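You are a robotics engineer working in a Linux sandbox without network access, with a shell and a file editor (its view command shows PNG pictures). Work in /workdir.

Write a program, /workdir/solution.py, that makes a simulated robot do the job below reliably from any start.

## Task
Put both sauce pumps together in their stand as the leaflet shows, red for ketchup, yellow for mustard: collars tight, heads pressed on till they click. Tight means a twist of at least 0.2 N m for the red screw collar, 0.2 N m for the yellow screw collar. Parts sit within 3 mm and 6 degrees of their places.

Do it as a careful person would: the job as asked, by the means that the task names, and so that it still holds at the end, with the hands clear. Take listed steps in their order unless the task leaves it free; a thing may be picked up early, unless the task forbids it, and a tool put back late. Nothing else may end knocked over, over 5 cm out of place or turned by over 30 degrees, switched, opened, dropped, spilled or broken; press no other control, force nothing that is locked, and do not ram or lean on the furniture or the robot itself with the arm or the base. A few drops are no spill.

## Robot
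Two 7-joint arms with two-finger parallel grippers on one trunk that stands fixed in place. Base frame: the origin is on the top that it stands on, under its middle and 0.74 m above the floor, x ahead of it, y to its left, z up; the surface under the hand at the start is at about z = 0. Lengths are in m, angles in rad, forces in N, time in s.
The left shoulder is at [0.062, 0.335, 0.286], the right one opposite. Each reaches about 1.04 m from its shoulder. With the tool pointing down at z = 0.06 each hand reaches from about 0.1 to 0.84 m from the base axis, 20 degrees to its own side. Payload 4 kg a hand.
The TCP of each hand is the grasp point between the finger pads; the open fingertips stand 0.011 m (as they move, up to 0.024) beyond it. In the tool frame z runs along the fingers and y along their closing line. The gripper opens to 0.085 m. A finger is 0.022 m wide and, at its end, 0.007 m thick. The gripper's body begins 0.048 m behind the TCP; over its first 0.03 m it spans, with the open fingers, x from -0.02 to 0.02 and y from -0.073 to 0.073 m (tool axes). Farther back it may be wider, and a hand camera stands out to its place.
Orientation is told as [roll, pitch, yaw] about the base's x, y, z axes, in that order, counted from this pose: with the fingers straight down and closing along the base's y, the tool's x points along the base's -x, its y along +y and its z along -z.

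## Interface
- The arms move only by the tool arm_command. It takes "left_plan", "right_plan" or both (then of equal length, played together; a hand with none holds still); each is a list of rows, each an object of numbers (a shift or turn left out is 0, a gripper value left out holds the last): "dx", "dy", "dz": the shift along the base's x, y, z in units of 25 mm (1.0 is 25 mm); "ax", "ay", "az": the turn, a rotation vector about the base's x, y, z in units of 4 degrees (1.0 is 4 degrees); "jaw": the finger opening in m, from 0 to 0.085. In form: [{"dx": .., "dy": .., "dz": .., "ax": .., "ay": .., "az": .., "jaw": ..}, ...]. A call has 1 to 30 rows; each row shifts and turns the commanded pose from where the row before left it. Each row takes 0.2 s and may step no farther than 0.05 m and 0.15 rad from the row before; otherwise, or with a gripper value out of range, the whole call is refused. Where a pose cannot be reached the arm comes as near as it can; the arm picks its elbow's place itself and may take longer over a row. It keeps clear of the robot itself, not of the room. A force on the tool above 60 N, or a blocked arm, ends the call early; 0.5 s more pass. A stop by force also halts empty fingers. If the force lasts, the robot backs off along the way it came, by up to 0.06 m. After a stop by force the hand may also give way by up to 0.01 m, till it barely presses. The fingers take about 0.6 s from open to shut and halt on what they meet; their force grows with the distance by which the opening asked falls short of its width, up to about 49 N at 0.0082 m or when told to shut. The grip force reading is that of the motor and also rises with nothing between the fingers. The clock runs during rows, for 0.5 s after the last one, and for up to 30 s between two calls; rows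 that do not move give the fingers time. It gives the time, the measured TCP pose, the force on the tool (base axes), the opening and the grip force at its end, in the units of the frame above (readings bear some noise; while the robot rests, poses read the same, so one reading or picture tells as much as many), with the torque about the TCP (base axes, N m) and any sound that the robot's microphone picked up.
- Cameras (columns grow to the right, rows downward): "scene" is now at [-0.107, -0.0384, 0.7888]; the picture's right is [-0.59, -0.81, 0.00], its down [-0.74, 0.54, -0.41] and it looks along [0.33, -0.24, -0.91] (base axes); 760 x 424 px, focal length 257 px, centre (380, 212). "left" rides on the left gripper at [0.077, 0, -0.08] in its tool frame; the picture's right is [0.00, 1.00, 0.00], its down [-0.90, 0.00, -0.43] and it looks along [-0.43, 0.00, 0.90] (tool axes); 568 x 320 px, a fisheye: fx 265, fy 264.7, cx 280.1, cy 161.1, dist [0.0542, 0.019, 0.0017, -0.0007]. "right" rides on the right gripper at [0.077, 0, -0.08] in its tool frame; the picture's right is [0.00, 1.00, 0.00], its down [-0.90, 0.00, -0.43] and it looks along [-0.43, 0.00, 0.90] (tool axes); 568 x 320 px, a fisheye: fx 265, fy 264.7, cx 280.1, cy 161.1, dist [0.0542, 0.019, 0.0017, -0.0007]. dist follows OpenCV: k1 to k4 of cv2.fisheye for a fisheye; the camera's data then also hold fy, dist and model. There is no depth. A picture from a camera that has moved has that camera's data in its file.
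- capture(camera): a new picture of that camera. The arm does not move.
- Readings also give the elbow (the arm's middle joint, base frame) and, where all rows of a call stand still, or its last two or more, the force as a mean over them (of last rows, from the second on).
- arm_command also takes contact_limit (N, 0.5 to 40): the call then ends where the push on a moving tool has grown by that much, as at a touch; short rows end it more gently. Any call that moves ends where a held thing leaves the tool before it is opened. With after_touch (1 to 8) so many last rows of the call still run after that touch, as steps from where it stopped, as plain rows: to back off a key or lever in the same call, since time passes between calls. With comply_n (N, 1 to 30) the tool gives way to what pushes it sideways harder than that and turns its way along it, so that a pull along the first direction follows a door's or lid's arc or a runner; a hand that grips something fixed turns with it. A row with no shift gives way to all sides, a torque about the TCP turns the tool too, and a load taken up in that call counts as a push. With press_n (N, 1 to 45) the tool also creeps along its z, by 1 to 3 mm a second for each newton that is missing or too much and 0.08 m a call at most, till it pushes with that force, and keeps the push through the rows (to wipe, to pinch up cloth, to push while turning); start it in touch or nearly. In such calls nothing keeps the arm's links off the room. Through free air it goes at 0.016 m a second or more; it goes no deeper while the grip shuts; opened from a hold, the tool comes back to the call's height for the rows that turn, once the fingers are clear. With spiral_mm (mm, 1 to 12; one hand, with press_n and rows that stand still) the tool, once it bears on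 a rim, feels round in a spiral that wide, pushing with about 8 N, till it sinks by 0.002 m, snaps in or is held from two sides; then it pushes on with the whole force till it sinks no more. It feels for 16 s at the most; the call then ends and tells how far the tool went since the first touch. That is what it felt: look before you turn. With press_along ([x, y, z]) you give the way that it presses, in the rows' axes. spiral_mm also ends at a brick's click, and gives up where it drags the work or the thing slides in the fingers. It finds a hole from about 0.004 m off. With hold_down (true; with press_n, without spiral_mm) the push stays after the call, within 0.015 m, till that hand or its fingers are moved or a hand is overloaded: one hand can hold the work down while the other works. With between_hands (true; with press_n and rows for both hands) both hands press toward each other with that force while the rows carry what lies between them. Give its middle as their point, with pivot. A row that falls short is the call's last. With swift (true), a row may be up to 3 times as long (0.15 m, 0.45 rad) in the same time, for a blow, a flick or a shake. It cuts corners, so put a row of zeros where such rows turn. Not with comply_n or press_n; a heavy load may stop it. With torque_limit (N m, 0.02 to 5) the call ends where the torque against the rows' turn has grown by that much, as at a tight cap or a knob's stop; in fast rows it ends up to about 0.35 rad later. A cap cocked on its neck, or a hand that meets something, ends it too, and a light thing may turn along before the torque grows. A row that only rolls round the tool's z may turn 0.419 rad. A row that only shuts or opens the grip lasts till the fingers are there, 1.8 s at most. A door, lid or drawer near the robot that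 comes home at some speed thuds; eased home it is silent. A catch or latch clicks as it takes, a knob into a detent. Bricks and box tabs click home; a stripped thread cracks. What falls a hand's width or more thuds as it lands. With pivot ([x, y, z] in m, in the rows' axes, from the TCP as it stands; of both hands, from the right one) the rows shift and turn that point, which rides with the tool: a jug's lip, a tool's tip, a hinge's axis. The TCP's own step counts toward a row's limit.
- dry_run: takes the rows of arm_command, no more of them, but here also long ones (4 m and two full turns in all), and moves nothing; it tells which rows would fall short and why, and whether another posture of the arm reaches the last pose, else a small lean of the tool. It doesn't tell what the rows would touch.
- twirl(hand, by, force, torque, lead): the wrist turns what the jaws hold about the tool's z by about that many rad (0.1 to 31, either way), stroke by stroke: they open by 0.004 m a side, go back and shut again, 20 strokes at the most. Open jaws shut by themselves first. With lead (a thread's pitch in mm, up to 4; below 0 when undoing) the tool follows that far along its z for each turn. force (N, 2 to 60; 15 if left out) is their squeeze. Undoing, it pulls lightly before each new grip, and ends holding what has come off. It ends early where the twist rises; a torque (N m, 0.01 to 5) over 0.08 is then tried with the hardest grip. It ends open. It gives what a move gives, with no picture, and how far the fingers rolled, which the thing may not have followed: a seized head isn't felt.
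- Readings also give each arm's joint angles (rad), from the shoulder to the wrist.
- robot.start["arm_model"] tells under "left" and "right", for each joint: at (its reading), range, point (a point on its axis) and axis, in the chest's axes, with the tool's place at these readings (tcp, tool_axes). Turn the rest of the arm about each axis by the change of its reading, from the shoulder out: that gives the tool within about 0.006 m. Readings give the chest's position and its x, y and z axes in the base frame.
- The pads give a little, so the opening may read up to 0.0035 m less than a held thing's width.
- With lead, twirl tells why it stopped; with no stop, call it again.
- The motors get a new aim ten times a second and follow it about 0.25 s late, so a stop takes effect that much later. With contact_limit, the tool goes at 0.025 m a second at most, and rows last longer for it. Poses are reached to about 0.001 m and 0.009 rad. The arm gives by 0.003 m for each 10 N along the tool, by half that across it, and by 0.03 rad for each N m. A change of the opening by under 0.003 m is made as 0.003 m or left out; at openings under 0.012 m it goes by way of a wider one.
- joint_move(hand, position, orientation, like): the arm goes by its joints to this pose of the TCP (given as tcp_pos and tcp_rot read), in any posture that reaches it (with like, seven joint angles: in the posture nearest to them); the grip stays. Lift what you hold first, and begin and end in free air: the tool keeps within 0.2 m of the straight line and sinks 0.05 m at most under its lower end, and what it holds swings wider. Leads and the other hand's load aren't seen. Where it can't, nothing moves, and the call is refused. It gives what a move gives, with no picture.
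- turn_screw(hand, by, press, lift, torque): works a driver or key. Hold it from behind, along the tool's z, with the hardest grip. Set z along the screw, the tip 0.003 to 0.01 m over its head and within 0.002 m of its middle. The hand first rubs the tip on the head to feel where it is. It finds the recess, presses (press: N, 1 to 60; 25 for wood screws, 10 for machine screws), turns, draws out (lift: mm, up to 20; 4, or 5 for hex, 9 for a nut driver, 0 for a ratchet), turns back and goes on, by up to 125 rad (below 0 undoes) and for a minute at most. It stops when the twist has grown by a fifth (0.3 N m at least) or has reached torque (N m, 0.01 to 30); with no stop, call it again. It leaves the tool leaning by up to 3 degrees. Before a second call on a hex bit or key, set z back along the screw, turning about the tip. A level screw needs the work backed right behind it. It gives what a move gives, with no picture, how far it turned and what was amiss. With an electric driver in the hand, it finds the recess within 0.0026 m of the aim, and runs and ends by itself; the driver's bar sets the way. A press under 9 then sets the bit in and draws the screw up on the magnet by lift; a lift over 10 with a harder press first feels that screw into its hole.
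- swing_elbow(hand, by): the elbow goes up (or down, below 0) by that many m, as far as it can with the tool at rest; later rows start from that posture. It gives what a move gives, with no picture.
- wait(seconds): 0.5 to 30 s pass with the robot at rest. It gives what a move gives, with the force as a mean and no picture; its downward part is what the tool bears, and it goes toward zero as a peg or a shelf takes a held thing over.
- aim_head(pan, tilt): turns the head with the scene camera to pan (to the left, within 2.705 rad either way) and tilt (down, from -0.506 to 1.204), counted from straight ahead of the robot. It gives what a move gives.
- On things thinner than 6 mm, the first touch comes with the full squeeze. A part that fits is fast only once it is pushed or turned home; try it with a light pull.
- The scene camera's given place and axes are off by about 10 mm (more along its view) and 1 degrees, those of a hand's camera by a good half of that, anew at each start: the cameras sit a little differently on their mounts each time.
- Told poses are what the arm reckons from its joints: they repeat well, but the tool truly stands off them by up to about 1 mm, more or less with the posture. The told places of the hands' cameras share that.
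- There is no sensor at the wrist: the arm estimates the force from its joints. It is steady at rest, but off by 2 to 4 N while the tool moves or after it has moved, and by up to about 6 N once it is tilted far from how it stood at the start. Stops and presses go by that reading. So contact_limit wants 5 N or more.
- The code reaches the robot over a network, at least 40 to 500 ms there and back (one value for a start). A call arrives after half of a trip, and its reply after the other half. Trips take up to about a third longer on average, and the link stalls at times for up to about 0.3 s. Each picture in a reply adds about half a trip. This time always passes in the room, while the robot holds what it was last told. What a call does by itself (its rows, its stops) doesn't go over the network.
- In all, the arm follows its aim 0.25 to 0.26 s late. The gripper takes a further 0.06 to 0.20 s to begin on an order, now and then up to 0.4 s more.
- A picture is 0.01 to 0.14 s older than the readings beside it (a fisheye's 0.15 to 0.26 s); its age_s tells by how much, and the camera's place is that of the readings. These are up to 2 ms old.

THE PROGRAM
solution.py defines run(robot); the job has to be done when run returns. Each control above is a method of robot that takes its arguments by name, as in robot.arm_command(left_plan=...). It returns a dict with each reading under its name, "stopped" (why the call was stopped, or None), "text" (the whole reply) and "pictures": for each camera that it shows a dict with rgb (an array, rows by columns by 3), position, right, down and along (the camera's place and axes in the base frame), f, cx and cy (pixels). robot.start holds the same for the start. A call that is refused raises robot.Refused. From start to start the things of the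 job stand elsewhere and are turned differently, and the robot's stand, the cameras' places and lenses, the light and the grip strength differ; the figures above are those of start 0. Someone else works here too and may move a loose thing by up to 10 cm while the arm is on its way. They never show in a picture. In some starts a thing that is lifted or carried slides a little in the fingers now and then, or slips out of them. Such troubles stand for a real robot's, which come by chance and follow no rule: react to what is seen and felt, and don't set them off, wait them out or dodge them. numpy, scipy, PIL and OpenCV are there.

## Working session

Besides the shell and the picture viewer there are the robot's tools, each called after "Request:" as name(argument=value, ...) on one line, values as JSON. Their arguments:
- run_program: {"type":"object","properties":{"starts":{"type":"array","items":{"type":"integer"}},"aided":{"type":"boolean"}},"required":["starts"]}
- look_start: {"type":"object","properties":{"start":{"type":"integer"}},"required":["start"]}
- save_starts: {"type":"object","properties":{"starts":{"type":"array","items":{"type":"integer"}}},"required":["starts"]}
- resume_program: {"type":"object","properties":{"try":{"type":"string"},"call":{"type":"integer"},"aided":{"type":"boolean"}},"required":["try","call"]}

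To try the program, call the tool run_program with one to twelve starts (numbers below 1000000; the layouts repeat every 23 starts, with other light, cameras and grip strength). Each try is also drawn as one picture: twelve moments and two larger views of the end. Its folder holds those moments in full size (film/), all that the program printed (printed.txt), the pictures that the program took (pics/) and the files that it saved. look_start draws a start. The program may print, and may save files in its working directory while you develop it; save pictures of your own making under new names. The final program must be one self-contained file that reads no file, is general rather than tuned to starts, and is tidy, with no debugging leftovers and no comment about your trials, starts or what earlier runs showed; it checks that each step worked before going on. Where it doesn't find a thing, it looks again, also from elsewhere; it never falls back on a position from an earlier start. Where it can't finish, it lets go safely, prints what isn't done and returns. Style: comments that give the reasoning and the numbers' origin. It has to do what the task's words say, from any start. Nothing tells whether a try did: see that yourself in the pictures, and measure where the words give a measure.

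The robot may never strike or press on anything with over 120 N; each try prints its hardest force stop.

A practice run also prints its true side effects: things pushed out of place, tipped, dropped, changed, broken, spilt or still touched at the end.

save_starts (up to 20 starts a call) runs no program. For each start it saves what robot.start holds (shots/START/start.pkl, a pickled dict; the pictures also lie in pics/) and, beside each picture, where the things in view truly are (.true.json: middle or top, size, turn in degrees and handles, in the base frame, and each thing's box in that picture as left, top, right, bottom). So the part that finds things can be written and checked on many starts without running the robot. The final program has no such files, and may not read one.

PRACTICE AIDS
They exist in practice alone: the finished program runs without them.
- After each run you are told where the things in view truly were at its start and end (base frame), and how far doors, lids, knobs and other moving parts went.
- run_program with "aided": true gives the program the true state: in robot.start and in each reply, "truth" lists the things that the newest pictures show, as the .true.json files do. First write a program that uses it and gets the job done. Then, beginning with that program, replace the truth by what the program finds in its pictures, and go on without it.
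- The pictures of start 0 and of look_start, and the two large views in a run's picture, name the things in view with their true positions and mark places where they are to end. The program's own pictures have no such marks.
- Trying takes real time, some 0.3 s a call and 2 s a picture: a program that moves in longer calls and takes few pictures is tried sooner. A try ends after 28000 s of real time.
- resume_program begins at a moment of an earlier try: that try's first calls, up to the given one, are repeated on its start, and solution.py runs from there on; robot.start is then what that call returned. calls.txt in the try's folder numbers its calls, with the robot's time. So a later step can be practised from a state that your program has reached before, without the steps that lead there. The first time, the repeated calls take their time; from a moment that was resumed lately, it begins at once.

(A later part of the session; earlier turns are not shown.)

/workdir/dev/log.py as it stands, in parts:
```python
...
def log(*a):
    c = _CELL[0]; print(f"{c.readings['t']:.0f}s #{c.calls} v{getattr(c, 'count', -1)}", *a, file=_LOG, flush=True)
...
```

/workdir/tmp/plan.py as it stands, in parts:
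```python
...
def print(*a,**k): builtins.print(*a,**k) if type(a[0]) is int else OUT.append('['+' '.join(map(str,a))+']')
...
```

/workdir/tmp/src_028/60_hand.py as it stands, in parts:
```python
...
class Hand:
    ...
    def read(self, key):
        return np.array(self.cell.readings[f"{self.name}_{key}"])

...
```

View /workdir/runs/028_start217/film.png

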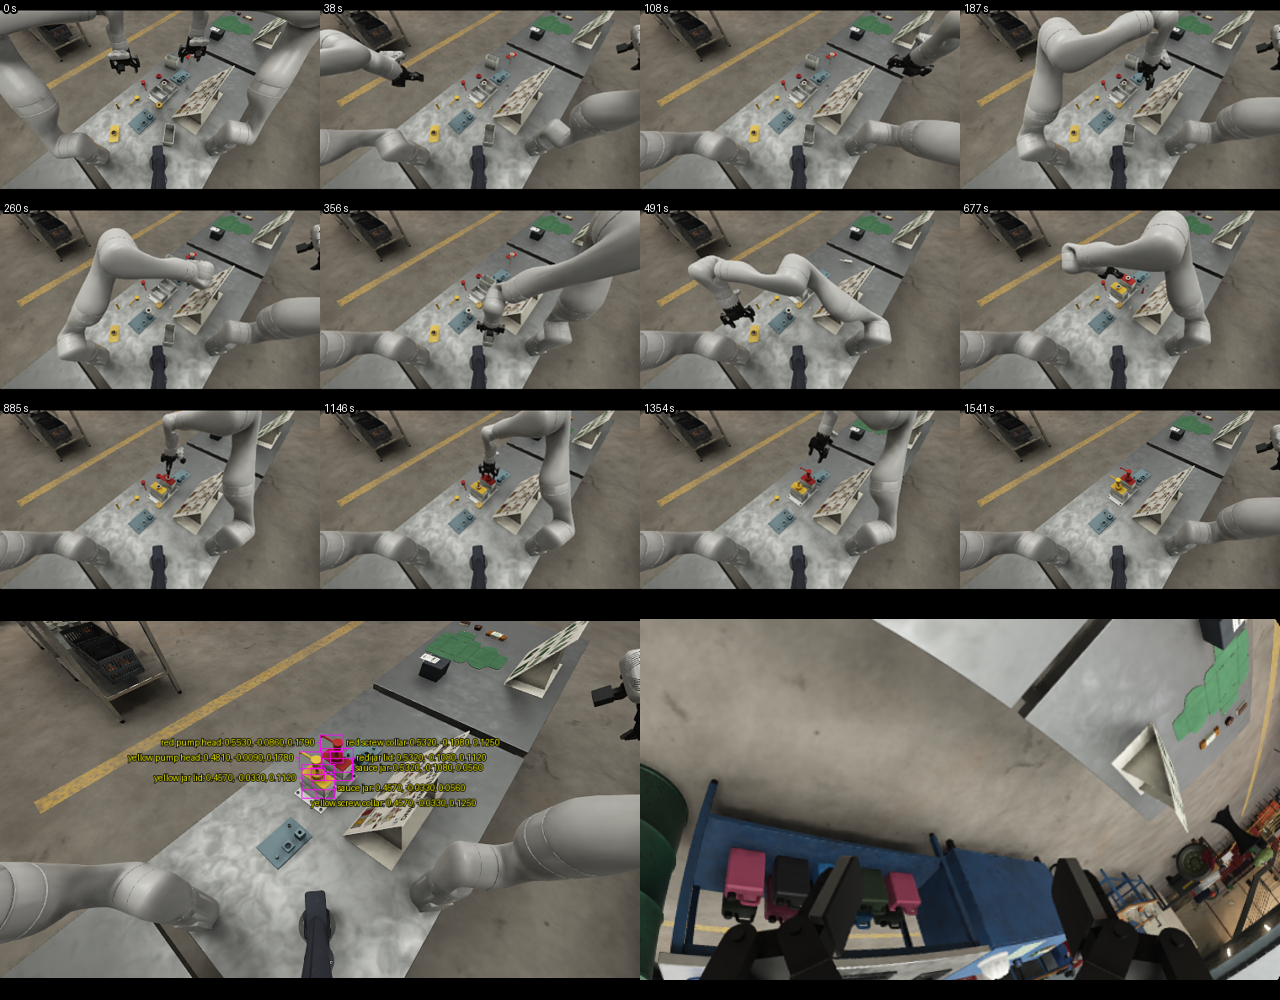

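```bash
cd /workdir && cat > tmp/heads.py <<'EOF'
import glob,re,sys,numpy as np
from scipy.spatial.transform import Rotation as R
for d in sorted(sum((glob.glob(f'runs/{r}_start*') for r in sys.argv[1:]),[])):
    L=open(d+'/log.txt').read().splitlines()
    for c in ('red','yellow'):
        seq=[]; 
        sec=False; ev=[]
        for l in L:
            if '=====' in l: sec = f'{c} head' in l
            if not sec: continue
            m=re.search(r'inspect %s head \[(.*?)\]\[(.*?)\]'%c,l)
            if m:
                p=np.array(m[1].split(),float); r=np.array(m[2].split(),float)
                cen=p+R.from_rotvec(np.radians(r)).apply([0,-30.5,15])-[0,-30.5,15]
                ev.append(f"p{p} r{r} |c|={np.linalg.norm(cen):.1f}".replace('  ',' '))
            if 'spiral' in l and 'push' in l: ev.append('SPIRAL')
            if 'pressed' in l: ev.append('PRESS')
            if 'over_pump' in l: ev.append('STRAIGHTEN')
        print(d[5:],c[0],' '.join(ev))
EOF
python tmp/heads.py 023 027 028 | sed 's/\[ /[/g' | cut -c1-260; ls runs/028_start217/film; tail -3 runs/028_start217/printed.txt
```

```text
023_start161 r SPIRAL p[0.2 -0.1 -0.2] r[1.4 -3.7 1.6] |c|=1.1 STRAIGHTEN p[-0.9 -0.5 -0.2] r[1. -2.9 -1.1] |c|=2.5
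023_start161 y p[1.3 1. 3.4] r[-0.4 -0.7 -0.6] |c|=3.9 PRESS p[1.  0.7 -1.7] r[0.4 -1.2 -0.8] |c|=2.0
023_start162 r p[0.5 -0.3 -0.6] r[0.3 0.1 0.4] |c|=1.1
023_start162 y p[-0.  0.2 3.2] r[2.9 2.9 -1.1] |c|=1.7 PRESS p[-0.2 0.3 0.1] r[2.9 2.7 -1.2] |c|=1.5 STRAIGHTEN p[0.4 -0.3 -0.6] r[1.6 1.5 0.2] |c|=1.9
023_start163 r p[0.2 -1.4 3.7] r[-0.  0.5 -0.4] |c|=4.0 PRESS p[0.3 0. -0.2] r[-1.3 1.6 -0.4] |c|=0.8
023_start163 y p[-0.4 -1.4 1.2] r[-0.5 -3.2 0.4] |c|=2.2 PRESS p[-0.6 -0.3 0.7] r[-0.5 -2.1 0.4] |c|=1.4
023_start164 r p[-0.8 -0.5 4. ] r[0.1 1. -0.7] |c|=4.1 PRESS p[-0.6 -0.2 -0.6] r[-1.6 2. -0.6] |c|=0.5
023_start164 y p[-0.6 -0.9 3.9] r[-0.2 -0.2 1.4] |c|=4.1 PRESS p[-0. -0.1 -0.7] r[-1.8 0.2 1.7] |c|=1.1 STRAIGHTEN p[0.  0.5 -0.8] r[-0.7 -0.2 0.2] |c|=0.8
023_start165 r SPIRAL p[-1.5 -2.4 4.5] r[-0.6 -0.4 0.1] |c|=5.5 PRESS p[0.5 -0.5 0.4] r[-3. -0.8 0.2] |c|=2.0 STRAIGHTEN p[0.4 -1.8 0.1] r[0.5 0.5 -0. ] |c|=2.0
023_start165 y p[-1.  0.2 0. ] r[-1.3 -0.1 0.3] |c|=1.2
023_start166 r p[-0.1 -0.5 3.8] r[0.6 1.1 -1.2] |c|=3.6 PRESS p[-0.1 0.1 -0.3] r[-0.8 1.2 -1.2] |c|=0.5
023_start166 y p[-0.4 -1.  3.7] r[-0.2 0.1 1. ] |c|=3.9 PRESS p[-0.5 -1.2 -0.4] r[-1.4 1.  1.5] |c|=1.0 STRAIGHTEN p[-0.6 -0.5 -1.1] r[-1.5 0.2 0.1] |c|=0.6
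023_start167 r p[1.2 0.5 0.5] r[1.  0.1 -0.3] |c|=1.1
023_start167 y p[-0.4 -1.2 4.6] r[-0.1 0.  1.3] |c|=4.8 PRESS p[-1.2 0.1 0.8] r[-1.8 0.2 1.7] |c|=1.9 STRAIGHTEN p[-0.8 0.3 0.3] r[-0.8 0.2 0. ] |c|=1.2
023_start168 r p[0.3 -0.8 4.9] r[-0.4 0.7 -2. ] |c|=5.2 PRESS p[0.  0.4 -0.7] r[0.1 1. -0.8] |c|=0.9
023_start168 y SPIRAL p[-0.5 0.6 4. ] r[1.4 0.9 2.5] |c|=3.4 PRESS p[0.2 1.8 -0. ] r[2.4 2.2 2.6] |c|=2.8 STRAIGHTEN p[0.2 1.1 -0.9] r[2.  1.4 -0.2] |c|=2.1
023_start169 r p[-1.  0.9 4.9] r[-0.2 1.8 1.8] |c|=5.1 PRESS p[0. 0.9 0.4] r[0.9 3.9 2.4] |c|=2.4 STRAIGHTEN p[0.3 0.9 0.1] r[0.9 1.5 0.6] |c|=1.3
023_start169 y 
023_start170 r SPIRAL p[0.4 -1.6 4.5] r[-2.2 -0.5 0.5] |c|=5.8 PRESS p[0.7 -0.4 0.2] r[-4.1 -0.6 0.8] |c|=2.6 STRAIGHTEN p[0.6 -2.3 0.6] r[0.1 -0.4 0.5] |c|=2.5
023_start170 y SPIRAL p[-0.5 -0.6 4.5] r[-0.1 -0.6 0.4] |c|=4.6 PRESS p[-0.6 0.5 0.3] r[-2. -1.4 0.5] |c|=1.9 STRAIGHTEN p[-1.2 0.1 -0.2] r[-1.2 -1.4 0.3] |c|=1.5
023_start171 r p[0.2 -1.5 4.6] r[-0.8 -0.2 -0.1] |c|=5.2 PRESS p[0.8 -0.5 -0.5] r[-3.1 -0.8 -0.1] |c|=1.3 STRAIGHTEN p[0.5 -0.2 -0.6] r[-1.7 -0.7 0.1] |c|=0.5
023_start171 y 
023_start172 r p[-0.5 -1.1 4.5] r[-0.4 0.3 1. ] |c|=4.8 PRESS p[-0.8 0.1 0.2] r[-2.3 0.2 0.9] |c|=1.6 STRAIGHTEN p[-0.2 0.1 -0.2] r[-1.4 -0.8 0. ] |c|=0.8
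023_start172 y SPIRAL p[-1. -1.2 -0.4] r[-1.3 -0.4 1.2] |c|=1.0 STRAIGHTEN p[-1.6 -0.8 -0.5] r[-1. -0.5 0. ] |c|=1.8
027_start196 r p[1.3 -1.7 5. ] r[0.2 -0.8 0.6] |c|=5.4 PRESS p[-0.1 -0.2 -0.1] r[2.1 0.9 1.2] |c|=1.6 STRAIGHTEN p[-0.2 -0.9 -0.2] r[1.6 0.9 0.1] |c|=1.7
027_start196 y SPIRAL p[-0.5 0.8 0.2] r[-0.9 1.9 0.1] |c|=1.2
027_start197 r p[1. -0.2 3.9] r[0.3 -0.7 0.1] |c|=3.8 PRESS p[1.3 0.4 -0.5] r[-0.4 -3.7 0. ] |c|=0.7 STRAIGHTEN p[0.3 0.4 -1. ] r[-0.5 -1.3 -0.1] |c|=0.9
027_start197 y p[0.5 0.5 -0.4] r[1. -1. -0.] |c|=1.0
027_start198 r p[-0.2 -1.7 4.3] r[-1.2 -0.1 1.6] |c|=5.2 PRESS p[0.2 -0.2 -0.4] r[-2.7 -1.5 1.9] |c|=1.4 STRAIGHTEN p[-0.7 0.4 -0.7] r[-2.2 -1.  1. ] |c|=1.2 STRAIGHTEN p[-0.7 0.3 -0.5] r[-0.7 -0.5 0.2] |c|=0.9
027_start198 y p[-0. -0.2 -0.7] r[-1.9 -0.1 1.1] |c|=0.7 STRAIGHTEN p[0.4 0.8 -1. ] r[-1.2 0.5 0.4] |c|=1.4
027_start199 r p[-0.3 -0.9 4.1] r[-0.5 0.1 -2.1] |c|=4.6 PRESS p[-0.3 0.3 -0.6] r[-2.2 -0.4 -2.5] |c|=2.0 STRAIGHTEN p[-0.9 0.6 -0.7] r[-1.4 -0.1 0.6] |c|=1.2
027_start199 y p[-0.2 -1.5 3.6] r[-0.5 -0.3 0.8] |c|=4.1 PRESS p[0.2 -0.8 -1.3] r[-1.5 -0.6 0.7] |c|=0.8
027_start200 r p[0.1 -1.3 4.7] r[-1.1 0.4 1.3] |c|=5.4 PRESS p[0.4 -0.6 0.4] r[-1.6 0.5 1.4] |c|=1.8 STRAIGHTEN p[0.3 -0.1 0.3] r[-0.9 0.7 0.4] |c|=1.1
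027_start200 y SPIRAL p[-0.3 0.1 -0.1] r[-3.3 0.1 -2.3] |c|=2.4 STRAIGHTEN p[-0.2 0.7 -0.5] r[-1.1 -0.4 -0.2] |c|=1.1
027_start201 r 
027_start201 y p[-0.1 0.4 1.1] r[-1.6 1.2 -1.8] |c|=2.2 STRAIGHTEN p[0.4 0.3 1. ] r[-1.  0.9 0.3] |c|=1.8
027_start202 r SPIRAL p[-0.7 -2.9 3.3] r[-1.5 0.2 -0.3] |c|=4.9 PRESS p[-0.8 -1.3 -0.7] r[-3.6 -0.1 -0.7] |c|=1.7 STRAIGHTEN p[-0.6 -0.1 -0.8] r[-2.1 -0.1 -0.1] |c|=0.9 STRAIGHTEN p[-0.8 0.2 -0.8] r[-1.6 -0.3 -0.2] |c|=1.2
027_start202 y SPIRAL p[0.4 -0.1 -1.5] r[0.4 1.9 2. ] |c|=2.6 STRAIGHTEN p[1.3 0.1 -1.4] r[0.5 1.6 0.3] |c|=2.5
027_start203 r p[0.6 0.8 -0.2] r[-2.1 1. -2.5] |c|=1.7 STRAIGHTEN p[0.9 0.8 -0.3] r[-1.3 -0.5 0.1] |c|=1.5
027_start203 y p[0.1 0.2 -0.3] r[-0.5 -0.5 1.9] |c|=1.0 STRAIGHTEN p[0.1 -0.1 -0.5] r[-0.4 -0.5 0.1] |c|=0.3
027_start204 r p[-0.8 -0.1 3.8] r[-0.5 0.8 -0.2] |c|=4.1 PRESS p[-0.3 -0.6 0.1] r[-0.3 3.1 0.2] |c|=0.8
027_start204 y p[-1.4 0.1 4.2] r[-0.5 -0.1 -0.2] |c|=4.7 PRESS p[-1. -0.2 0.2] r[-0.5 1.8 -0.3] |c|=0.8
027_start205 r p[-0.3 -0.6 -0.3] r[-0.2 -0.4 -0.7] |c|=1.0
027_start205 y p[0.6 -0.5 -0.6] r[-2.2 -0.2 0.3] |c|=0.9 STRAIGHTEN p[0.3 0.8 -0.7] r[-1.8 0.2 0.7] |c|=1.5
027_start206 r SPIRAL p[0.8 0.2 0.8] r[0.8 -0.4 0.5] |c|=1.0
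027_start206 y p[-2.1 -1.2 0.8] r[-1.8 -0.4 0.5] |c|=2.7 STRAIGHTEN p[-1.8 -0.2 0.5] r[-1.9 -0. -0.2] |c|=2.4
027_start207 r p[1.1 0.7 -0.2] r[-0. -0.8 -0. ] |c|=1.2
027_start207 y p[-0.6 0.1 0.4] r[0.7 -2.1 0.3] |c|=1.0
028_start208 r p[-0.6 -2.1 4.5] r[-1.9 -2.2 -0.5] |c|=5.9 PRESS p[0.1 -0.8 -0.2] r[-3. -2.1 -0.6] |c|=1.6 STRAIGHTEN p[-1.1 -0.4 -1. ] r[-1.9 -1.2 -0.4] |c|=1.6
028_start208 y SPIRAL p[0.5 0.8 -1.2] r[1. 1.7 1.6] |c|=2.6 STRAIGHTEN p[0.8 0.3 -1.4] r[0.6 1.8 1.2] |c|=2.6
028_start209 r p[-1.3 -0.4 4.3] r[0.2 0. 0.4] |c|=4.4 PRESS p[-1.1 -0.1 -0.5] r[-1.  1.1 0.1] |c|=0.8
028_start209 y p[0.3 -1.3 3.1] r[0.2 -0.2 1.1] |c|=3.4 PRESS p[0.3 -0.6 -1.3] r[-1.2 1.2 1. ] |c|=1.4
028_start210 r SPIRAL p[-1.6 0.2 3.8] r[1.8 0.4 0.7] |c|=3.1 PRESS p[-1.  0.1 -0.5] r[-0.7 1.4 -0.6] |c|=1.0
028_start210 y SPIRAL p[-1.2 -1.9 4.2] r[-0.8 0.1 2.1] |c|=4.9 PRESS p[-0.3 0.2 -0.5] r[-3.6 1.5 2. ] |c|=2.2 STRAIGHTEN p[0.4 1.3 -1.1] r[-1.6 0.2 -0.5] |c|=1.8
028_start211 r SPIRAL p[-0.2 -2.  4.6] r[-2.5 -0.6 -0.8] |c|=6.1 PRESS p[0.2 -0.4 0.7] r[-4.7 -1.2 -1.2] |c|=3.4 STRAIGHTEN p[-0.3 -0.2 0.4] r[-1.6 -0.7 0. ] |c|=1.4
028_start211 y p[-0.4 -0.4 3.6] r[-0.5 0.6 0.1] |c|=3.9 PRESS p[-0.7 -0.2 1. ] r[-0.8 0.8 -0. ] |c|=1.5
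028_start212 r SPIRAL p[-0.6 -0.2 0.5] r[-4.  0.7 -0.3] |c|=2.8 STRAIGHTEN p[-0.8 -1.4 1.3] r[0.1 0.5 0.4] |c|=1.9
028_start212 y p[-0.3 -0.6 0.9] r[-1.7 0.4 0.3] |c|=1.8 STRAIGHTEN p[-0.2 -0.3 0.5] r[-1.4 0.4 0.4] |c|=1.2
028_start213 r p[0.7 -0.2 0.9] r[1.1 -0.4 -0.6] |c|=0.6
028_start213 y p[-0.2 -0.1 -0. ] r[0. 0.1 0.8] |c|=0.3
028_start214 r p[-0.8 -1.  4.8] r[0.2 1.3 -1.8] |c|=5.0 PRESS p[0.2 0.3 0.4] r[1.9 2. -2.1] |c|=0.8 STRAIGHTEN p[0. -0.1 0.1] r[1.7 1.7 -0.2] |c|=1.0
028_start214 y SPIRAL p[-1.6 1.  5.1] r[-0.1 1.8 2.1] |c|=5.2 PRESS p[-0.7 1.  0.8] r[0.3 2.7 2. ] |c|=1.6 STRAIGHTEN p[-0.3 0.7 0.2] r[0.1 2.1 0.7] |c|=0.9
028_start215 r p[-0.4 0. -0.3] r[0.8 1.4 2. ] |c|=1.3 STRAIGHTEN p[0. -0.4 -0.1] r[0.3 1.1 0.8] |c|=0.9
028_start215 y SPIRAL p[-1.7 0.3 3.8] r[0.8 4.9 0.6] |c|=3.3 PRESS p[-1.1 -0.6 0.1] r[1. 5.5 0.5] |c|=1.1 STRAIGHTEN p[0.1 -0.6 -0.9] r[0.5 2.5 1.1] |c|=1.9
028_start216 r p[0.3 1.2 -0.1] r[4.5 1. 0.2] |c|=2.6 STRAIGHTEN p[0.  1. -0.4] r[2.5 0.5 0.7] |c|=1.9 STRAIGHTEN p[0.4 0.3 -0.4] r[1.2 0.3 0.4] |c|=1.3
028_start216 y p[-0.1 -0.9 3.6] r[-1.6 0.6 0.4] |c|=4.5 PRESS p[-0.2 -0.5 -0.1] r[-3.4 0.7 0.2] |c|=1.7 STRAIGHTEN p[0.2 0.6 -0.4] r[-1.9 0.2 0. ] |c|=1.3
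028_start217 r p[-0.6 0.1 0.1] r[-0.6 0.2 0.5] |c|=0.6
028_start217 y SPIRAL p[-0.9 -2.  3.9] r[-1.3 0.5 -0.8] |c|=5.0 PRESS p[0.1 -0.1 -0.3] r[-4.  0.9 -1.1] |c|=2.1 STRAIGHTEN p[0.5 -2.2 -0.2] r[1.2 0.6 -0.4] |c|=2.7
028_start218 r p[-0.5 -0.5 4.2] r[0.3 0.1 0.9] |c|=4.1 PRESS p[-0.2 0.6 0.4] r[-1.7 0.5 0.9] |c|=1.7 STRAIGHTEN p[-0.  0.1 0. ] r[-1.1 0.2 0.5] |c|=0.8
028_start218 y p[-1. -1.3 -0.9] r[-1.1 -0.6 0.2] |c|=1.5
028_start219 r SPIRAL p[0.5 -0.7 3.9] r[-2.8 -2.4 0.4] |c|=5.4 PRESS p[0.7 0.4 0.3] r[-2.9 -2.  0.6] |c|=2.2 STRAIGHTEN p[-0.4 1.2 0.1] r[-1.9 -1.  0.8] |c|=2.1 STRAIGHTEN p[-0.6 1.5 -0.1] r[-0.4 -0.7 0.6] |c|=1.7
028_start219 y p[-0.7 -1.7 3.7] r[-0.5 0.1 1. ] |c|=4.3 PRESS p[0.2 -0.5 -0.7] r[-1.2 0.8 0.7] |c|=0.8
00_0s.png
01_38s.png
02_108s.png
03_187s.png
04_260s.png
05_356s.png
06_491s.png
07_677s.png
08_885s.png
09_1146s.png
10_1354s.png
11_1541s.png
yellow barrel: the barrel is not where it was
red pump: done
yellow pump: done
```

```bash
cd /workdir && grep -h "inspect .* head" runs/019_*/log.txt runs/026_*/log.txt runs/018_*/log.txt | sed 's/^[^ ]* [^ ]* [^ ]* *inspect//' | head -90; cat dev/final.py
```

```text
 red head [0.9 -0.1 0.5][0.5 -0.3 0.4] err[0.7 0.9 0.2] tilt 0.5/0 yaw 135.3/135.0
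 yellow head [-0.2 0.1 0.9][-1.6 -0.8 0.3] err[-0.2 0.1 0.7] tilt 1.8/2 yaw 135.3/135.0
 red head [1.1 -0.1 -0.2][0.3 0.6 -0.2] err[-1.2 1.3 -0.4] tilt 0.7/1 yaw -0.1/-1.0
 yellow head [0.7 -0.2 5.4][2.1 -2.5 0.9] err[-0.8 1.5 0.3] tilt 3.2/3 yaw 1.0/1.0
 yellow head [-0.2 0.1 0.9][2.4 -4.0 1.0] err[-1.0 2.7 0.6] tilt 4.7/4 yaw 1.1/1.0
 yellow head [-0.4 -1.1 1.6][1.6 -2.4 0.1] err[0.7 1.8 1.8] tilt 2.8/3 yaw 0.2/-1.0
 red head [-0.8 1.1 4.3][-0.9 0.6 -0.3] err[1.4 -0.8 -1.2] tilt 1.1/1 yaw 179.6/-180.0
 red head [-0.5 0.2 -0.5][-1.4 2.2 -0.4] err[1.7 -1.1 -0.8] tilt 2.6/3 yaw 179.5/180.0
 yellow head [-1.5 1.0 4.4][-0.9 -0.3 0.2] err[1.4 -0.7 -0.2] tilt 1.0/1 yaw -179.8/180.0
 yellow head [-0.4 -0.7 -0.2][-1.0 1.4 -0.1] err[1.9 -1.1 -0.7] tilt 1.7/2 yaw 179.9/180.0
 red head [-0.6 -0.2 -0.5][0.0 -0.6 -0.1] err[-0.6 0.9 -0.7] tilt 0.6/1 yaw 134.9/134.0
 yellow head [0.7 -0.8 -0.4][-0.0 -0.6 2.6] err[-0.5 0.1 -0.5] tilt 0.6/0 yaw 137.6/137.0
 yellow head [-0.1 -0.7 -0.6][-0.1 -0.2 0.2] err[-1.2 -0.4 -0.7] tilt 0.3/0 yaw 135.2/135.0
 red head [1.1 0.5 0.0][-1.3 -0.1 -3.3] err[0.1 -1.5 -0.4] tilt 1.3/1 yaw 131.7/132.0
 red head [0.7 0.9 -0.1][-1.2 -0.4 -0.3] err[0.0 -2.0 -0.5] tilt 1.3/2 yaw 134.7/135.0
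 yellow head [-1.0 -0.1 4.4][3.4 2.7 0.8] err[0.2 -2.3 -0.5] tilt 4.4/5 yaw 135.7/136.0
 yellow head [0.5 0.7 0.2][1.8 1.9 0.9] err[-0.5 -2.2 0.2] tilt 2.6/2 yaw 135.9/136.0
 yellow head [0.6 -0.1 -0.3][0.7 0.5 -0.3] err[-0.5 -1.4 0.3] tilt 0.8/1 yaw 134.7/135.0
 yellow head [0.6 -0.5 0.1][-2.6 2.1 0.1] err[0.6 0.8 -0.7] tilt 3.3/4 yaw 135.0/135.0
 yellow head [0.9 -0.2 -0.2][-1.3 1.6 0.4] err[1.4 1.0 -0.7] tilt 2.0/3 yaw 135.4/135.0
 red head [-1.3 1.8 4.7][4.0 5.7 -1.2] err[0.8 0.9 -0.6] tilt 7.0/8 yaw 178.8/179.0
 red head [-0.6 -0.8 0.2][6.7 2.5 -1.5] err[0.1 0.1 -0.5] tilt 7.1/7 yaw 178.5/179.0
 red head [1.0 -0.2 0.7][1.8 1.1 -0.4] err[1.1 -0.6 0.6] tilt 2.2/3 yaw 179.6/-180.0
 yellow head [-2.2 0.2 5.2][1.2 -0.0 1.5] err[0.9 1.3 0.5] tilt 1.2/1 yaw -178.5/-178.0
 yellow head [-1.4 0.6 0.6][3.3 0.6 1.6] err[0.9 0.5 0.8] tilt 3.3/3 yaw -178.4/-178.0
 yellow head [-1.2 -0.0 0.6][2.0 0.1 0.4] err[0.5 -0.2 0.5] tilt 2.0/2 yaw -179.7/180.0
 red head [-0.7 0.9 0.1][-0.9 0.1 0.7] err[0.5 0.3 -0.5] tilt 0.9/1 yaw 135.7/135.0
 yellow head [-0.8 -0.8 0.5][-0.4 0.3 0.2] err[0.5 0.5 -0.4] tilt 0.5/1 yaw 135.2/135.0
 red head [0.7 -0.6 0.8][0.2 0.1 -0.7] err[-0.4 -0.6 -0.4] tilt 0.3/1 yaw 134.3/135.0
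 yellow head [-0.4 0.5 -0.2][-2.1 0.4 -0.8] err[0.7 0.2 -0.2] tilt 2.1/2 yaw 134.2/135.0
 yellow head [-0.1 1.2 -0.3][-0.9 0.0 -0.6] err[0.2 0.1 -0.9] tilt 0.9/1 yaw 134.4/135.0
 red head [-0.2 -1.2 4.0][0.1 -2.3 2.3] err[-0.5 -0.7 -0.2] tilt 2.3/2 yaw 137.3/137.0
 red head [0.6 0.0 0.1][-1.5 -1.1 2.3] err[-0.4 -0.1 -0.2] tilt 1.9/2 yaw 137.3/137.0
 red head [0.3 0.2 0.2][-0.8 -1.3 0.2] err[-0.3 0.9 -0.5] tilt 1.5/2 yaw 135.2/135.0
 yellow head [0.1 -1.8 4.1][-1.3 -0.9 2.2] err[0.1 0.2 -1.3] tilt 1.6/2 yaw 137.2/137.0
 yellow head [-0.4 -0.5 -0.3][-3.0 -1.6 2.3] err[-0.7 0.4 -0.8] tilt 3.4/4 yaw 137.3/137.0
 yellow head [-1.1 0.1 -0.3][-2.0 -1.2 0.1] err[0.4 2.1 -1.3] tilt 2.4/3 yaw 135.1/135.0
 yellow head [-1.5 -0.1 -0.2][-1.2 -1.3 0.3] err[-0.1 2.1 -0.7] tilt 1.8/2 yaw 135.3/135.0
 red head [0.6 -0.7 -0.2][-1.1 1.0 0.2] err[1.0 0.1 -0.7] tilt 1.5/2 yaw -179.8/-180.0
 yellow head [-0.9 0.7 5.2][-0.0 0.2 0.4] err[1.4 0.1 0.2] tilt 0.2/0 yaw -179.6/-180.0
 yellow head [-0.5 1.0 0.4][1.7 1.9 0.3] err[1.6 0.3 0.4] tilt 2.6/3 yaw -179.7/-180.0
 yellow head [-0.2 0.6 -0.5][1.0 1.2 0.6] err[2.3 -0.5 -0.0] tilt 1.6/2 yaw -179.4/-179.0
 red head [-1.0 -1.3 4.3][-3.4 0.1 -0.0] err[-0.6 -0.9 -0.1] tilt 3.4/4 yaw 134.9/135.0
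 red head [-1.0 -1.8 4.4][-2.9 0.2 0.1] err[-0.3 -0.3 -0.2] tilt 2.9/4 yaw 135.1/135.0
 red head [-0.0 -0.6 0.5][-3.7 0.3 -0.1] err[0.2 -0.7 -0.6] tilt 3.7/4 yaw 134.9/135.0
 red head [0.2 -0.2 0.4][-2.1 0.2 -0.2] err[1.1 -0.6 -0.6] tilt 2.1/3 yaw 134.8/135.0
 yellow head [-1.3 -0.6 4.1][6.4 1.3 0.5] err[-0.2 -1.6 0.5] tilt 6.5/7 yaw 135.4/135.0
 yellow head [-1.5 -0.6 3.8][6.5 1.8 0.9] err[-0.3 -1.5 0.1] tilt 6.7/7 yaw 135.9/135.0
 yellow head [-1.2 -0.3 0.6][4.5 1.7 0.6] err[0.1 -1.0 0.1] tilt 4.8/5 yaw 135.6/135.0
 yellow head [-0.7 -0.8 0.4][2.2 0.9 0.6] err[-0.1 -0.8 0.1] tilt 2.3/2 yaw 135.6/135.0
 red head [0.2 -0.7 0.1][-1.6 -0.2 -0.2] err[-1.1 0.0 -1.1] tilt 1.6/3 yaw 134.8/135.0
 red head [-0.0 0.1 -0.5][-2.2 -0.4 1.5] err[-0.0 1.0 -0.4] tilt 2.3/3 yaw 91.4/91.0
 yellow head [0.3 -0.6 -0.7][0.2 2.3 -0.2] err[0.7 0.4 -0.9] tilt 2.4/3 yaw 89.8/90.0
 red head [1.5 0.5 0.6][-3.4 1.5 -2.8] err[-0.5 -0.4 0.3] tilt 3.7/4 yaw 132.1/133.0
 red head [1.8 1.8 0.4][-0.2 0.8 -1.5] err[1.7 -0.1 -1.6] tilt 0.8/3 yaw 133.5/136.0
 red head [1.6 0.9 0.3][0.1 1.1 -0.8] err[1.2 -0.3 -1.8] tilt 1.1/3 yaw 134.1/137.0
 yellow head [-0.4 0.3 1.1][-3.4 -0.9 0.3] err[1.6 1.0 -0.1] tilt 3.6/4 yaw 135.3/135.0
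 yellow head [-0.4 0.7 1.2][-1.0 -0.2 -0.2] err[1.8 1.2 -0.3] tilt 1.0/2 yaw 134.8/135.0
 red head [0.6 1.3 4.0][1.9 0.3 -0.8] err[1.1 -1.0 -0.2] tilt 1.9/4 yaw 134.2/136.0
 red head [0.4 1.3 3.7][4.0 0.3 2.0] err[0.6 0.2 -1.6] tilt 4.1/4 yaw 137.0/136.0
 red head [0.3 0.3 -0.7][3.6 -0.3 2.3] err[0.2 -0.1 -0.8] tilt 3.6/4 yaw 137.3/136.0
 red head [0.4 -0.7 -0.2][1.7 -0.0 -0.5] err[-0.4 0.3 -0.3] tilt 1.7/2 yaw 134.5/134.0
 yellow head [0.6 -0.8 4.8][-0.2 -0.1 0.5] err[-0.4 -1.0 -0.2] tilt 0.2/1 yaw 135.5/135.0
 yellow head [0.8 -0.7 3.7][-0.7 -0.6 0.6] err[-0.7 -1.1 -1.0] tilt 1.0/1 yaw 135.6/135.0
 yellow head [0.6 -0.7 0.3][-2.6 -0.1 0.5] err[0.0 -1.5 -0.5] tilt 2.6/3 yaw 135.5/135.0
 red head [0.0 -0.5 -0.3][0.3 1.1 -1.8] err[-0.5 -1.0 -0.6] tilt 1.2/2 yaw 133.2/134.0
 yellow head [-0.3 -0.7 2.1][0.9 -0.4 1.5] err[0.1 -0.8 -0.5] tilt 1.0/1 yaw 136.5/137.0
 yellow head [0.7 -0.3 1.5][2.4 1.0 2.6] err[-0.4 -1.4 1.1] tilt 2.6/3 yaw 137.6/138.0
 red head [0.5 0.5 -0.7][-3.7 1.7 0.6] err[1.3 -1.2 -0.8] tilt 4.1/4 yaw 135.6/135.0
 red head [1.1 1.2 -0.4][-2.7 1.1 0.3] err[1.9 -0.3 -1.0] tilt 2.9/3 yaw 135.3/135.0
 yellow head [0.0 -2.3 3.7][-1.2 -0.5 0.0] err[0.5 -1.3 -0.7] tilt 1.3/2 yaw 135.0/134.0
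 yellow head [-0.0 -2.2 3.3][-2.0 -0.2 -0.1] err[0.3 -1.6 -0.7] tilt 2.0/2 yaw 134.9/134.0
 yellow head [0.6 -1.2 0.7][-3.1 0.5 -0.3] err[0.8 -1.0 0.3] tilt 3.2/4 yaw 134.7/134.0
 red head [-0.1 -0.6 -0.7][-0.2 -2.3 2.0] err[1.6 -0.1 -1.6] tilt 2.3/1 yaw 2.0/2.0
 yellow head [2.3 1.2 3.9][2.4 -1.7 0.2] err[0.0 0.2 -0.5] tilt 2.9/3 yaw 0.2/0.0
 yellow head [2.3 1.7 3.6][2.3 -1.9 0.0] err[-0.2 0.7 -0.8] tilt 3.0/3 yaw 0.0/0.0
 yellow head [1.3 -0.2 -0.3][2.7 -4.2 0.2] err[0.3 0.7 -0.8] tilt 5.0/4 yaw 0.2/0.0
 yellow head [1.5 -0.1 -0.6][2.2 -3.8 0.1] err[0.6 1.0 -0.9] tilt 4.4/4 yaw 0.0/0.0
 yellow head [-0.2 -0.7 0.1][1.5 -1.4 -0.1] err[1.4 1.5 0.2] tilt 2.1/2 yaw -0.1/-1.0
 red head [-0.3 -1.0 3.7][-0.8 0.3 0.6] err[-0.3 1.4 -0.9] tilt 0.8/2 yaw 135.6/135.0
 red head [-0.5 -1.2 3.9][-1.0 -0.2 0.3] err[0.1 1.2 -0.7] tilt 1.0/2 yaw 135.3/135.0
 red head [-0.0 0.1 -0.6][-2.8 0.3 0.4] err[0.3 0.3 -1.2] tilt 2.9/3 yaw 135.4/135.0
 yellow head [-0.4 -0.1 0.4][0.5 0.4 2.9] err[-0.1 -1.0 0.1] tilt 0.7/1 yaw 137.9/137.0
 red head [1.1 0.5 0.1][-0.3 -0.2 -0.1] err[0.1 0.0 -0.8] tilt 0.4/2 yaw 134.9/135.0
 yellow head [0.2 0.1 0.7][-0.4 0.1 0.8] err[-0.2 0.4 -0.1] tilt 0.4/1 yaw 135.7/136.0
# final errors of all parts against the stand, from the last truths of aided runs
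exec(open('dev/lib.py').read())
ST=pickle.load(open('tmp/stands.pkl','rb'))
def stand_of(n):
    p,R=ST[n%23]; yaw=round(Pose(p,R).yaw/DEG/45)*45*DEG; T=turn(yaw*EZ)
    return Pose(T@(np.round(p@T/.05)*.05*[1,1,0]),T)
Z={'sauce jar':56,'jar lid':112.5,'pump barrel':70.5,'valve ball':73,'pump spring':89,'plunger':142,'screw collar':125,'pump head':178}
if __name__=='__main__':
  for d in sorted(glob.glob(f'runs/{sys.argv[1]}_*/')):
    n=int(d.split('start')[1][:-1]); S=stand_of(n); last={}
    for f in sorted(glob.glob(d+'v???.pkl'))[-40:]:
        for t in pickle.load(open(f,'rb'))['truth'] or []:
            k=[k for k in Z if t['name'].endswith(k)]
            q=S.local(t['centre'])*1000
            if k and abs(abs(q[0])-52)<12 and abs(q[1])<40: last[q[0]>0,k[0]]=(q-[np.sign(q[0])*52,-30.5*(k[0]=='pump head'),Z[k[0]]],t['tilt'],(t['yaw']-S.yaw/DEG+90)%180-90)
    for s in (False,True):
        print(n,'ry'[s],' '.join(f"{k.split()[-1][:3]}({e[0]:.1f} {e[1]:.1f} {e[2]:.0f}"+(f' t{t}' if t else '')+(f' y{y:.0f}' if k=='pump head' else '')+')' for k in ('sauce jar','jar lid','plunger','screw collar','pump head') if (s,k) in last for e,t,y in [last[s,k]]))
```

```bash
cd /workdir && cat dev/mkres.py; cat tmp/fake.py; cat dev/rec.py; grep -n "" runs/028_start217/calls.txt | sed -n '905,935p' | cut -c1-200
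```

```text
# python dev/mkres.py RUN/vNNN.pkl BODY.py -> solution.py that resumes with that picture's knowledge (dev only)
import sys
exec(open('/workdir/dev/lib.py').read())
f=sys.argv[1]; v=load('/workdir/runs/'+f); run=f.split('/')[0]; n=int(f.split('/v')[1][:3])
mounts={}
for k in range(n+1):
    d=pickle.load(open(f'/workdir/runs/{run}/v{k:03d}.pkl','rb')); mounts[d['camera']]=([np.array(x).tolist() for x in d['mount']],np.array(d['gains']).tolist())
T=things_of(v)
for t in T:
    if t.kind is BOARDS[0]:
        vs=[load(f'/workdir/runs/{run}/v{k:03d}.pkl') for k in range(16,n+1,2)]
        if support(Thing(BOARDS[1],t.pose,'blue'),vs)[0]>support(t,vs)[0]: t.kind=BOARDS[1]
state=dict(arm_model=start_of(int(run.split('start')[1]))['arm_model'],mounts=mounts,things=[(t.kind.name,t.kind is BOARDS[1],t.colour,t.pose.p.tolist(),t.pose.R.tolist()) for t in T])
src=''.join(open(f).read() for f in sorted(glob.glob('/workdir/src/*.py'))+['/workdir/dev/rec.py','/workdir/dev/log.py'])
src+=f'''

STATE={state!r}
def resumed(robot):
    robot.start.setdefault('arm_model',STATE['arm_model'])
    job=Job(robot); K={{k.name:k for k in (*STEPS,STAND,LEAFLET)}}
    job.cell.things=[Thing(K.get(n) or BOARDS[b],Pose(p,R),c) for n,b,c,p,R in STATE['things']]
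    for h in job.cell.hands: h.camera.mount=Pose(*STATE['mounts'][h.name][0]); h.camera.gains=np.array(STATE['mounts'][h.name][1])
    job.counter.hull=Delaunay(np.vstack([t.skin[:,:2] for t in job.cell.things])); job.cell.floor=TRAVEL_HEIGHT
    for t in job.cell.things:
        m=[x for x in job.counter.lost if str(x)==str(t)]
        if m: job.counter.lost.remove(m[0])
    job.stand=[t for t in job.cell.things if t.kind is STAND][0]
    job.cell.call('wait',seconds=0.5)
    return job
'''+open(sys.argv[2]).read()
open('/workdir/solution.py','w').write(src)
exec(open('/workdir/dev/lib.py').read())
class Fake:
    class Refused(Exception): pass
    def __init__(s,L): s.start=dict(start_of(L))
def setq(cell,hand,q):
    P=hand.arm.pose(q); r=cell.readings
    r[hand.name+'_joint angles']=q; r[hand.name+'_tcp_pos']=P.p; r[hand.name+'_tcp_rot']=Rotation.from_matrix(P.R@TOOL_DOWN).as_euler('xyz'); hand.aim=P
def job_at(f):
    v=load(f); L=int(f.split('start')[1].split('/')[0])%23
    job=Job(Fake(L)); job.cell.readings=dict(job.cell.readings); job.cell.readings.update(v.data['last']); job.cell.things=things_of(v); job.cell.floor=TRAVEL_HEIGHT
    job.stand=[t for t in job.cell.things if t.kind is STAND][0]; job.counter.hull=Delaunay(np.vstack([t.skin[:,:2] for t in job.cell.things]))
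    for h in job.cell.hands: h.aim=h.pose
    return job,v
def layout(L):
    job=Job(Fake(L)); K={k.name:k for k in (*STEPS,STAND,LEAFLET)}
    job.cell.things=[Thing(K.get(n) or BOARDS[b],Pose(p,R),c) for n,b,c,p,R in pickle.load(open(f'/workdir/tmp/things{L}.pkl','rb'))]
    job.counter.hull=Delaunay(np.vstack([t.skin[:,:2] for t in job.cell.things])); job.cell.floor=TRAVEL_HEIGHT
    job.stand=[t for t in job.cell.things if t.kind is STAND][0]
    return job


# dev only: record every picture with the readings
import pickle as _pk
_photo = Cell.photograph
def _rec(self, camera):
    cap = self.robot.capture
    box_ = {}
    class _R:
        def __getattr__(s, k): return getattr(robot0, k)
        def capture(s, **k):
            box_['r'] = cap(**k); return box_['r']
    robot0, self.robot = self.robot, _R()
    try: v = _photo(self, camera)
    finally: self.robot = robot0
    self.count = getattr(self, 'count', -1) + 1
    pic = dict(box_['r']['pictures'][camera.name]); pic['rgb'] = np.array(pic['rgb'], np.uint8)
    v.name = f'v{self.count:03d}'
    _pk.dump(dict(pic=pic, camera=camera.name, last={k: x for k, x in self.readings.items() if k not in ('pictures', 'text')}, truth=box_['r'].get('truth'),
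                  mount=(camera.mount.p, camera.mount.R), gains=camera.gains,
                  things=[(t.kind.name, t.colour, t.pose.p, t.pose.R) for t in self.things],
                  holds={h.name: (h.load.kind.name, h.load.colour, h.hold.p, h.hold.R) for h in self.hands if h.load}), open(v.name + '.pkl', 'wb'))
    return v
Cell.photograph = _rec
905:905 1489.3 s wait
906:906 1489.4 s capture
907:907 1493.6 s joint_move
908:908 1494.8 s wait
909:909 1494.9 s capture
910:910 1504.3 s joint_move
911:911 1505.5 s wait
912:912 1505.8 s capture
913:913 1508.0 s arm_command
914:914 1509.5 s arm_command
915:915 1510.7 s wait
916:916 1510.8 s capture
917:917 1512.0 s arm_command
918:918 1513.2 s arm_command
919:919 1514.8 s arm_command
920:920 1516.0 s arm_command
921:921 1517.2 s arm_command
922:922 1518.4 s arm_command
923:923 1519.8 s arm_command
924:924 1521.0 s wait
925:925 1521.0 s capture
926:926 1523.9 s joint_move
927:927 1525.1 s wait
928:928 1525.2 s capture
929:929 1528.9 s joint_move
930:930 1530.1 s wait
931:931 1530.2 s capture
932:932 1533.9 s joint_move
933:933 1535.1 s wait
934:934 1535.2 s capture
935:935 1538.7 s joint_move
```

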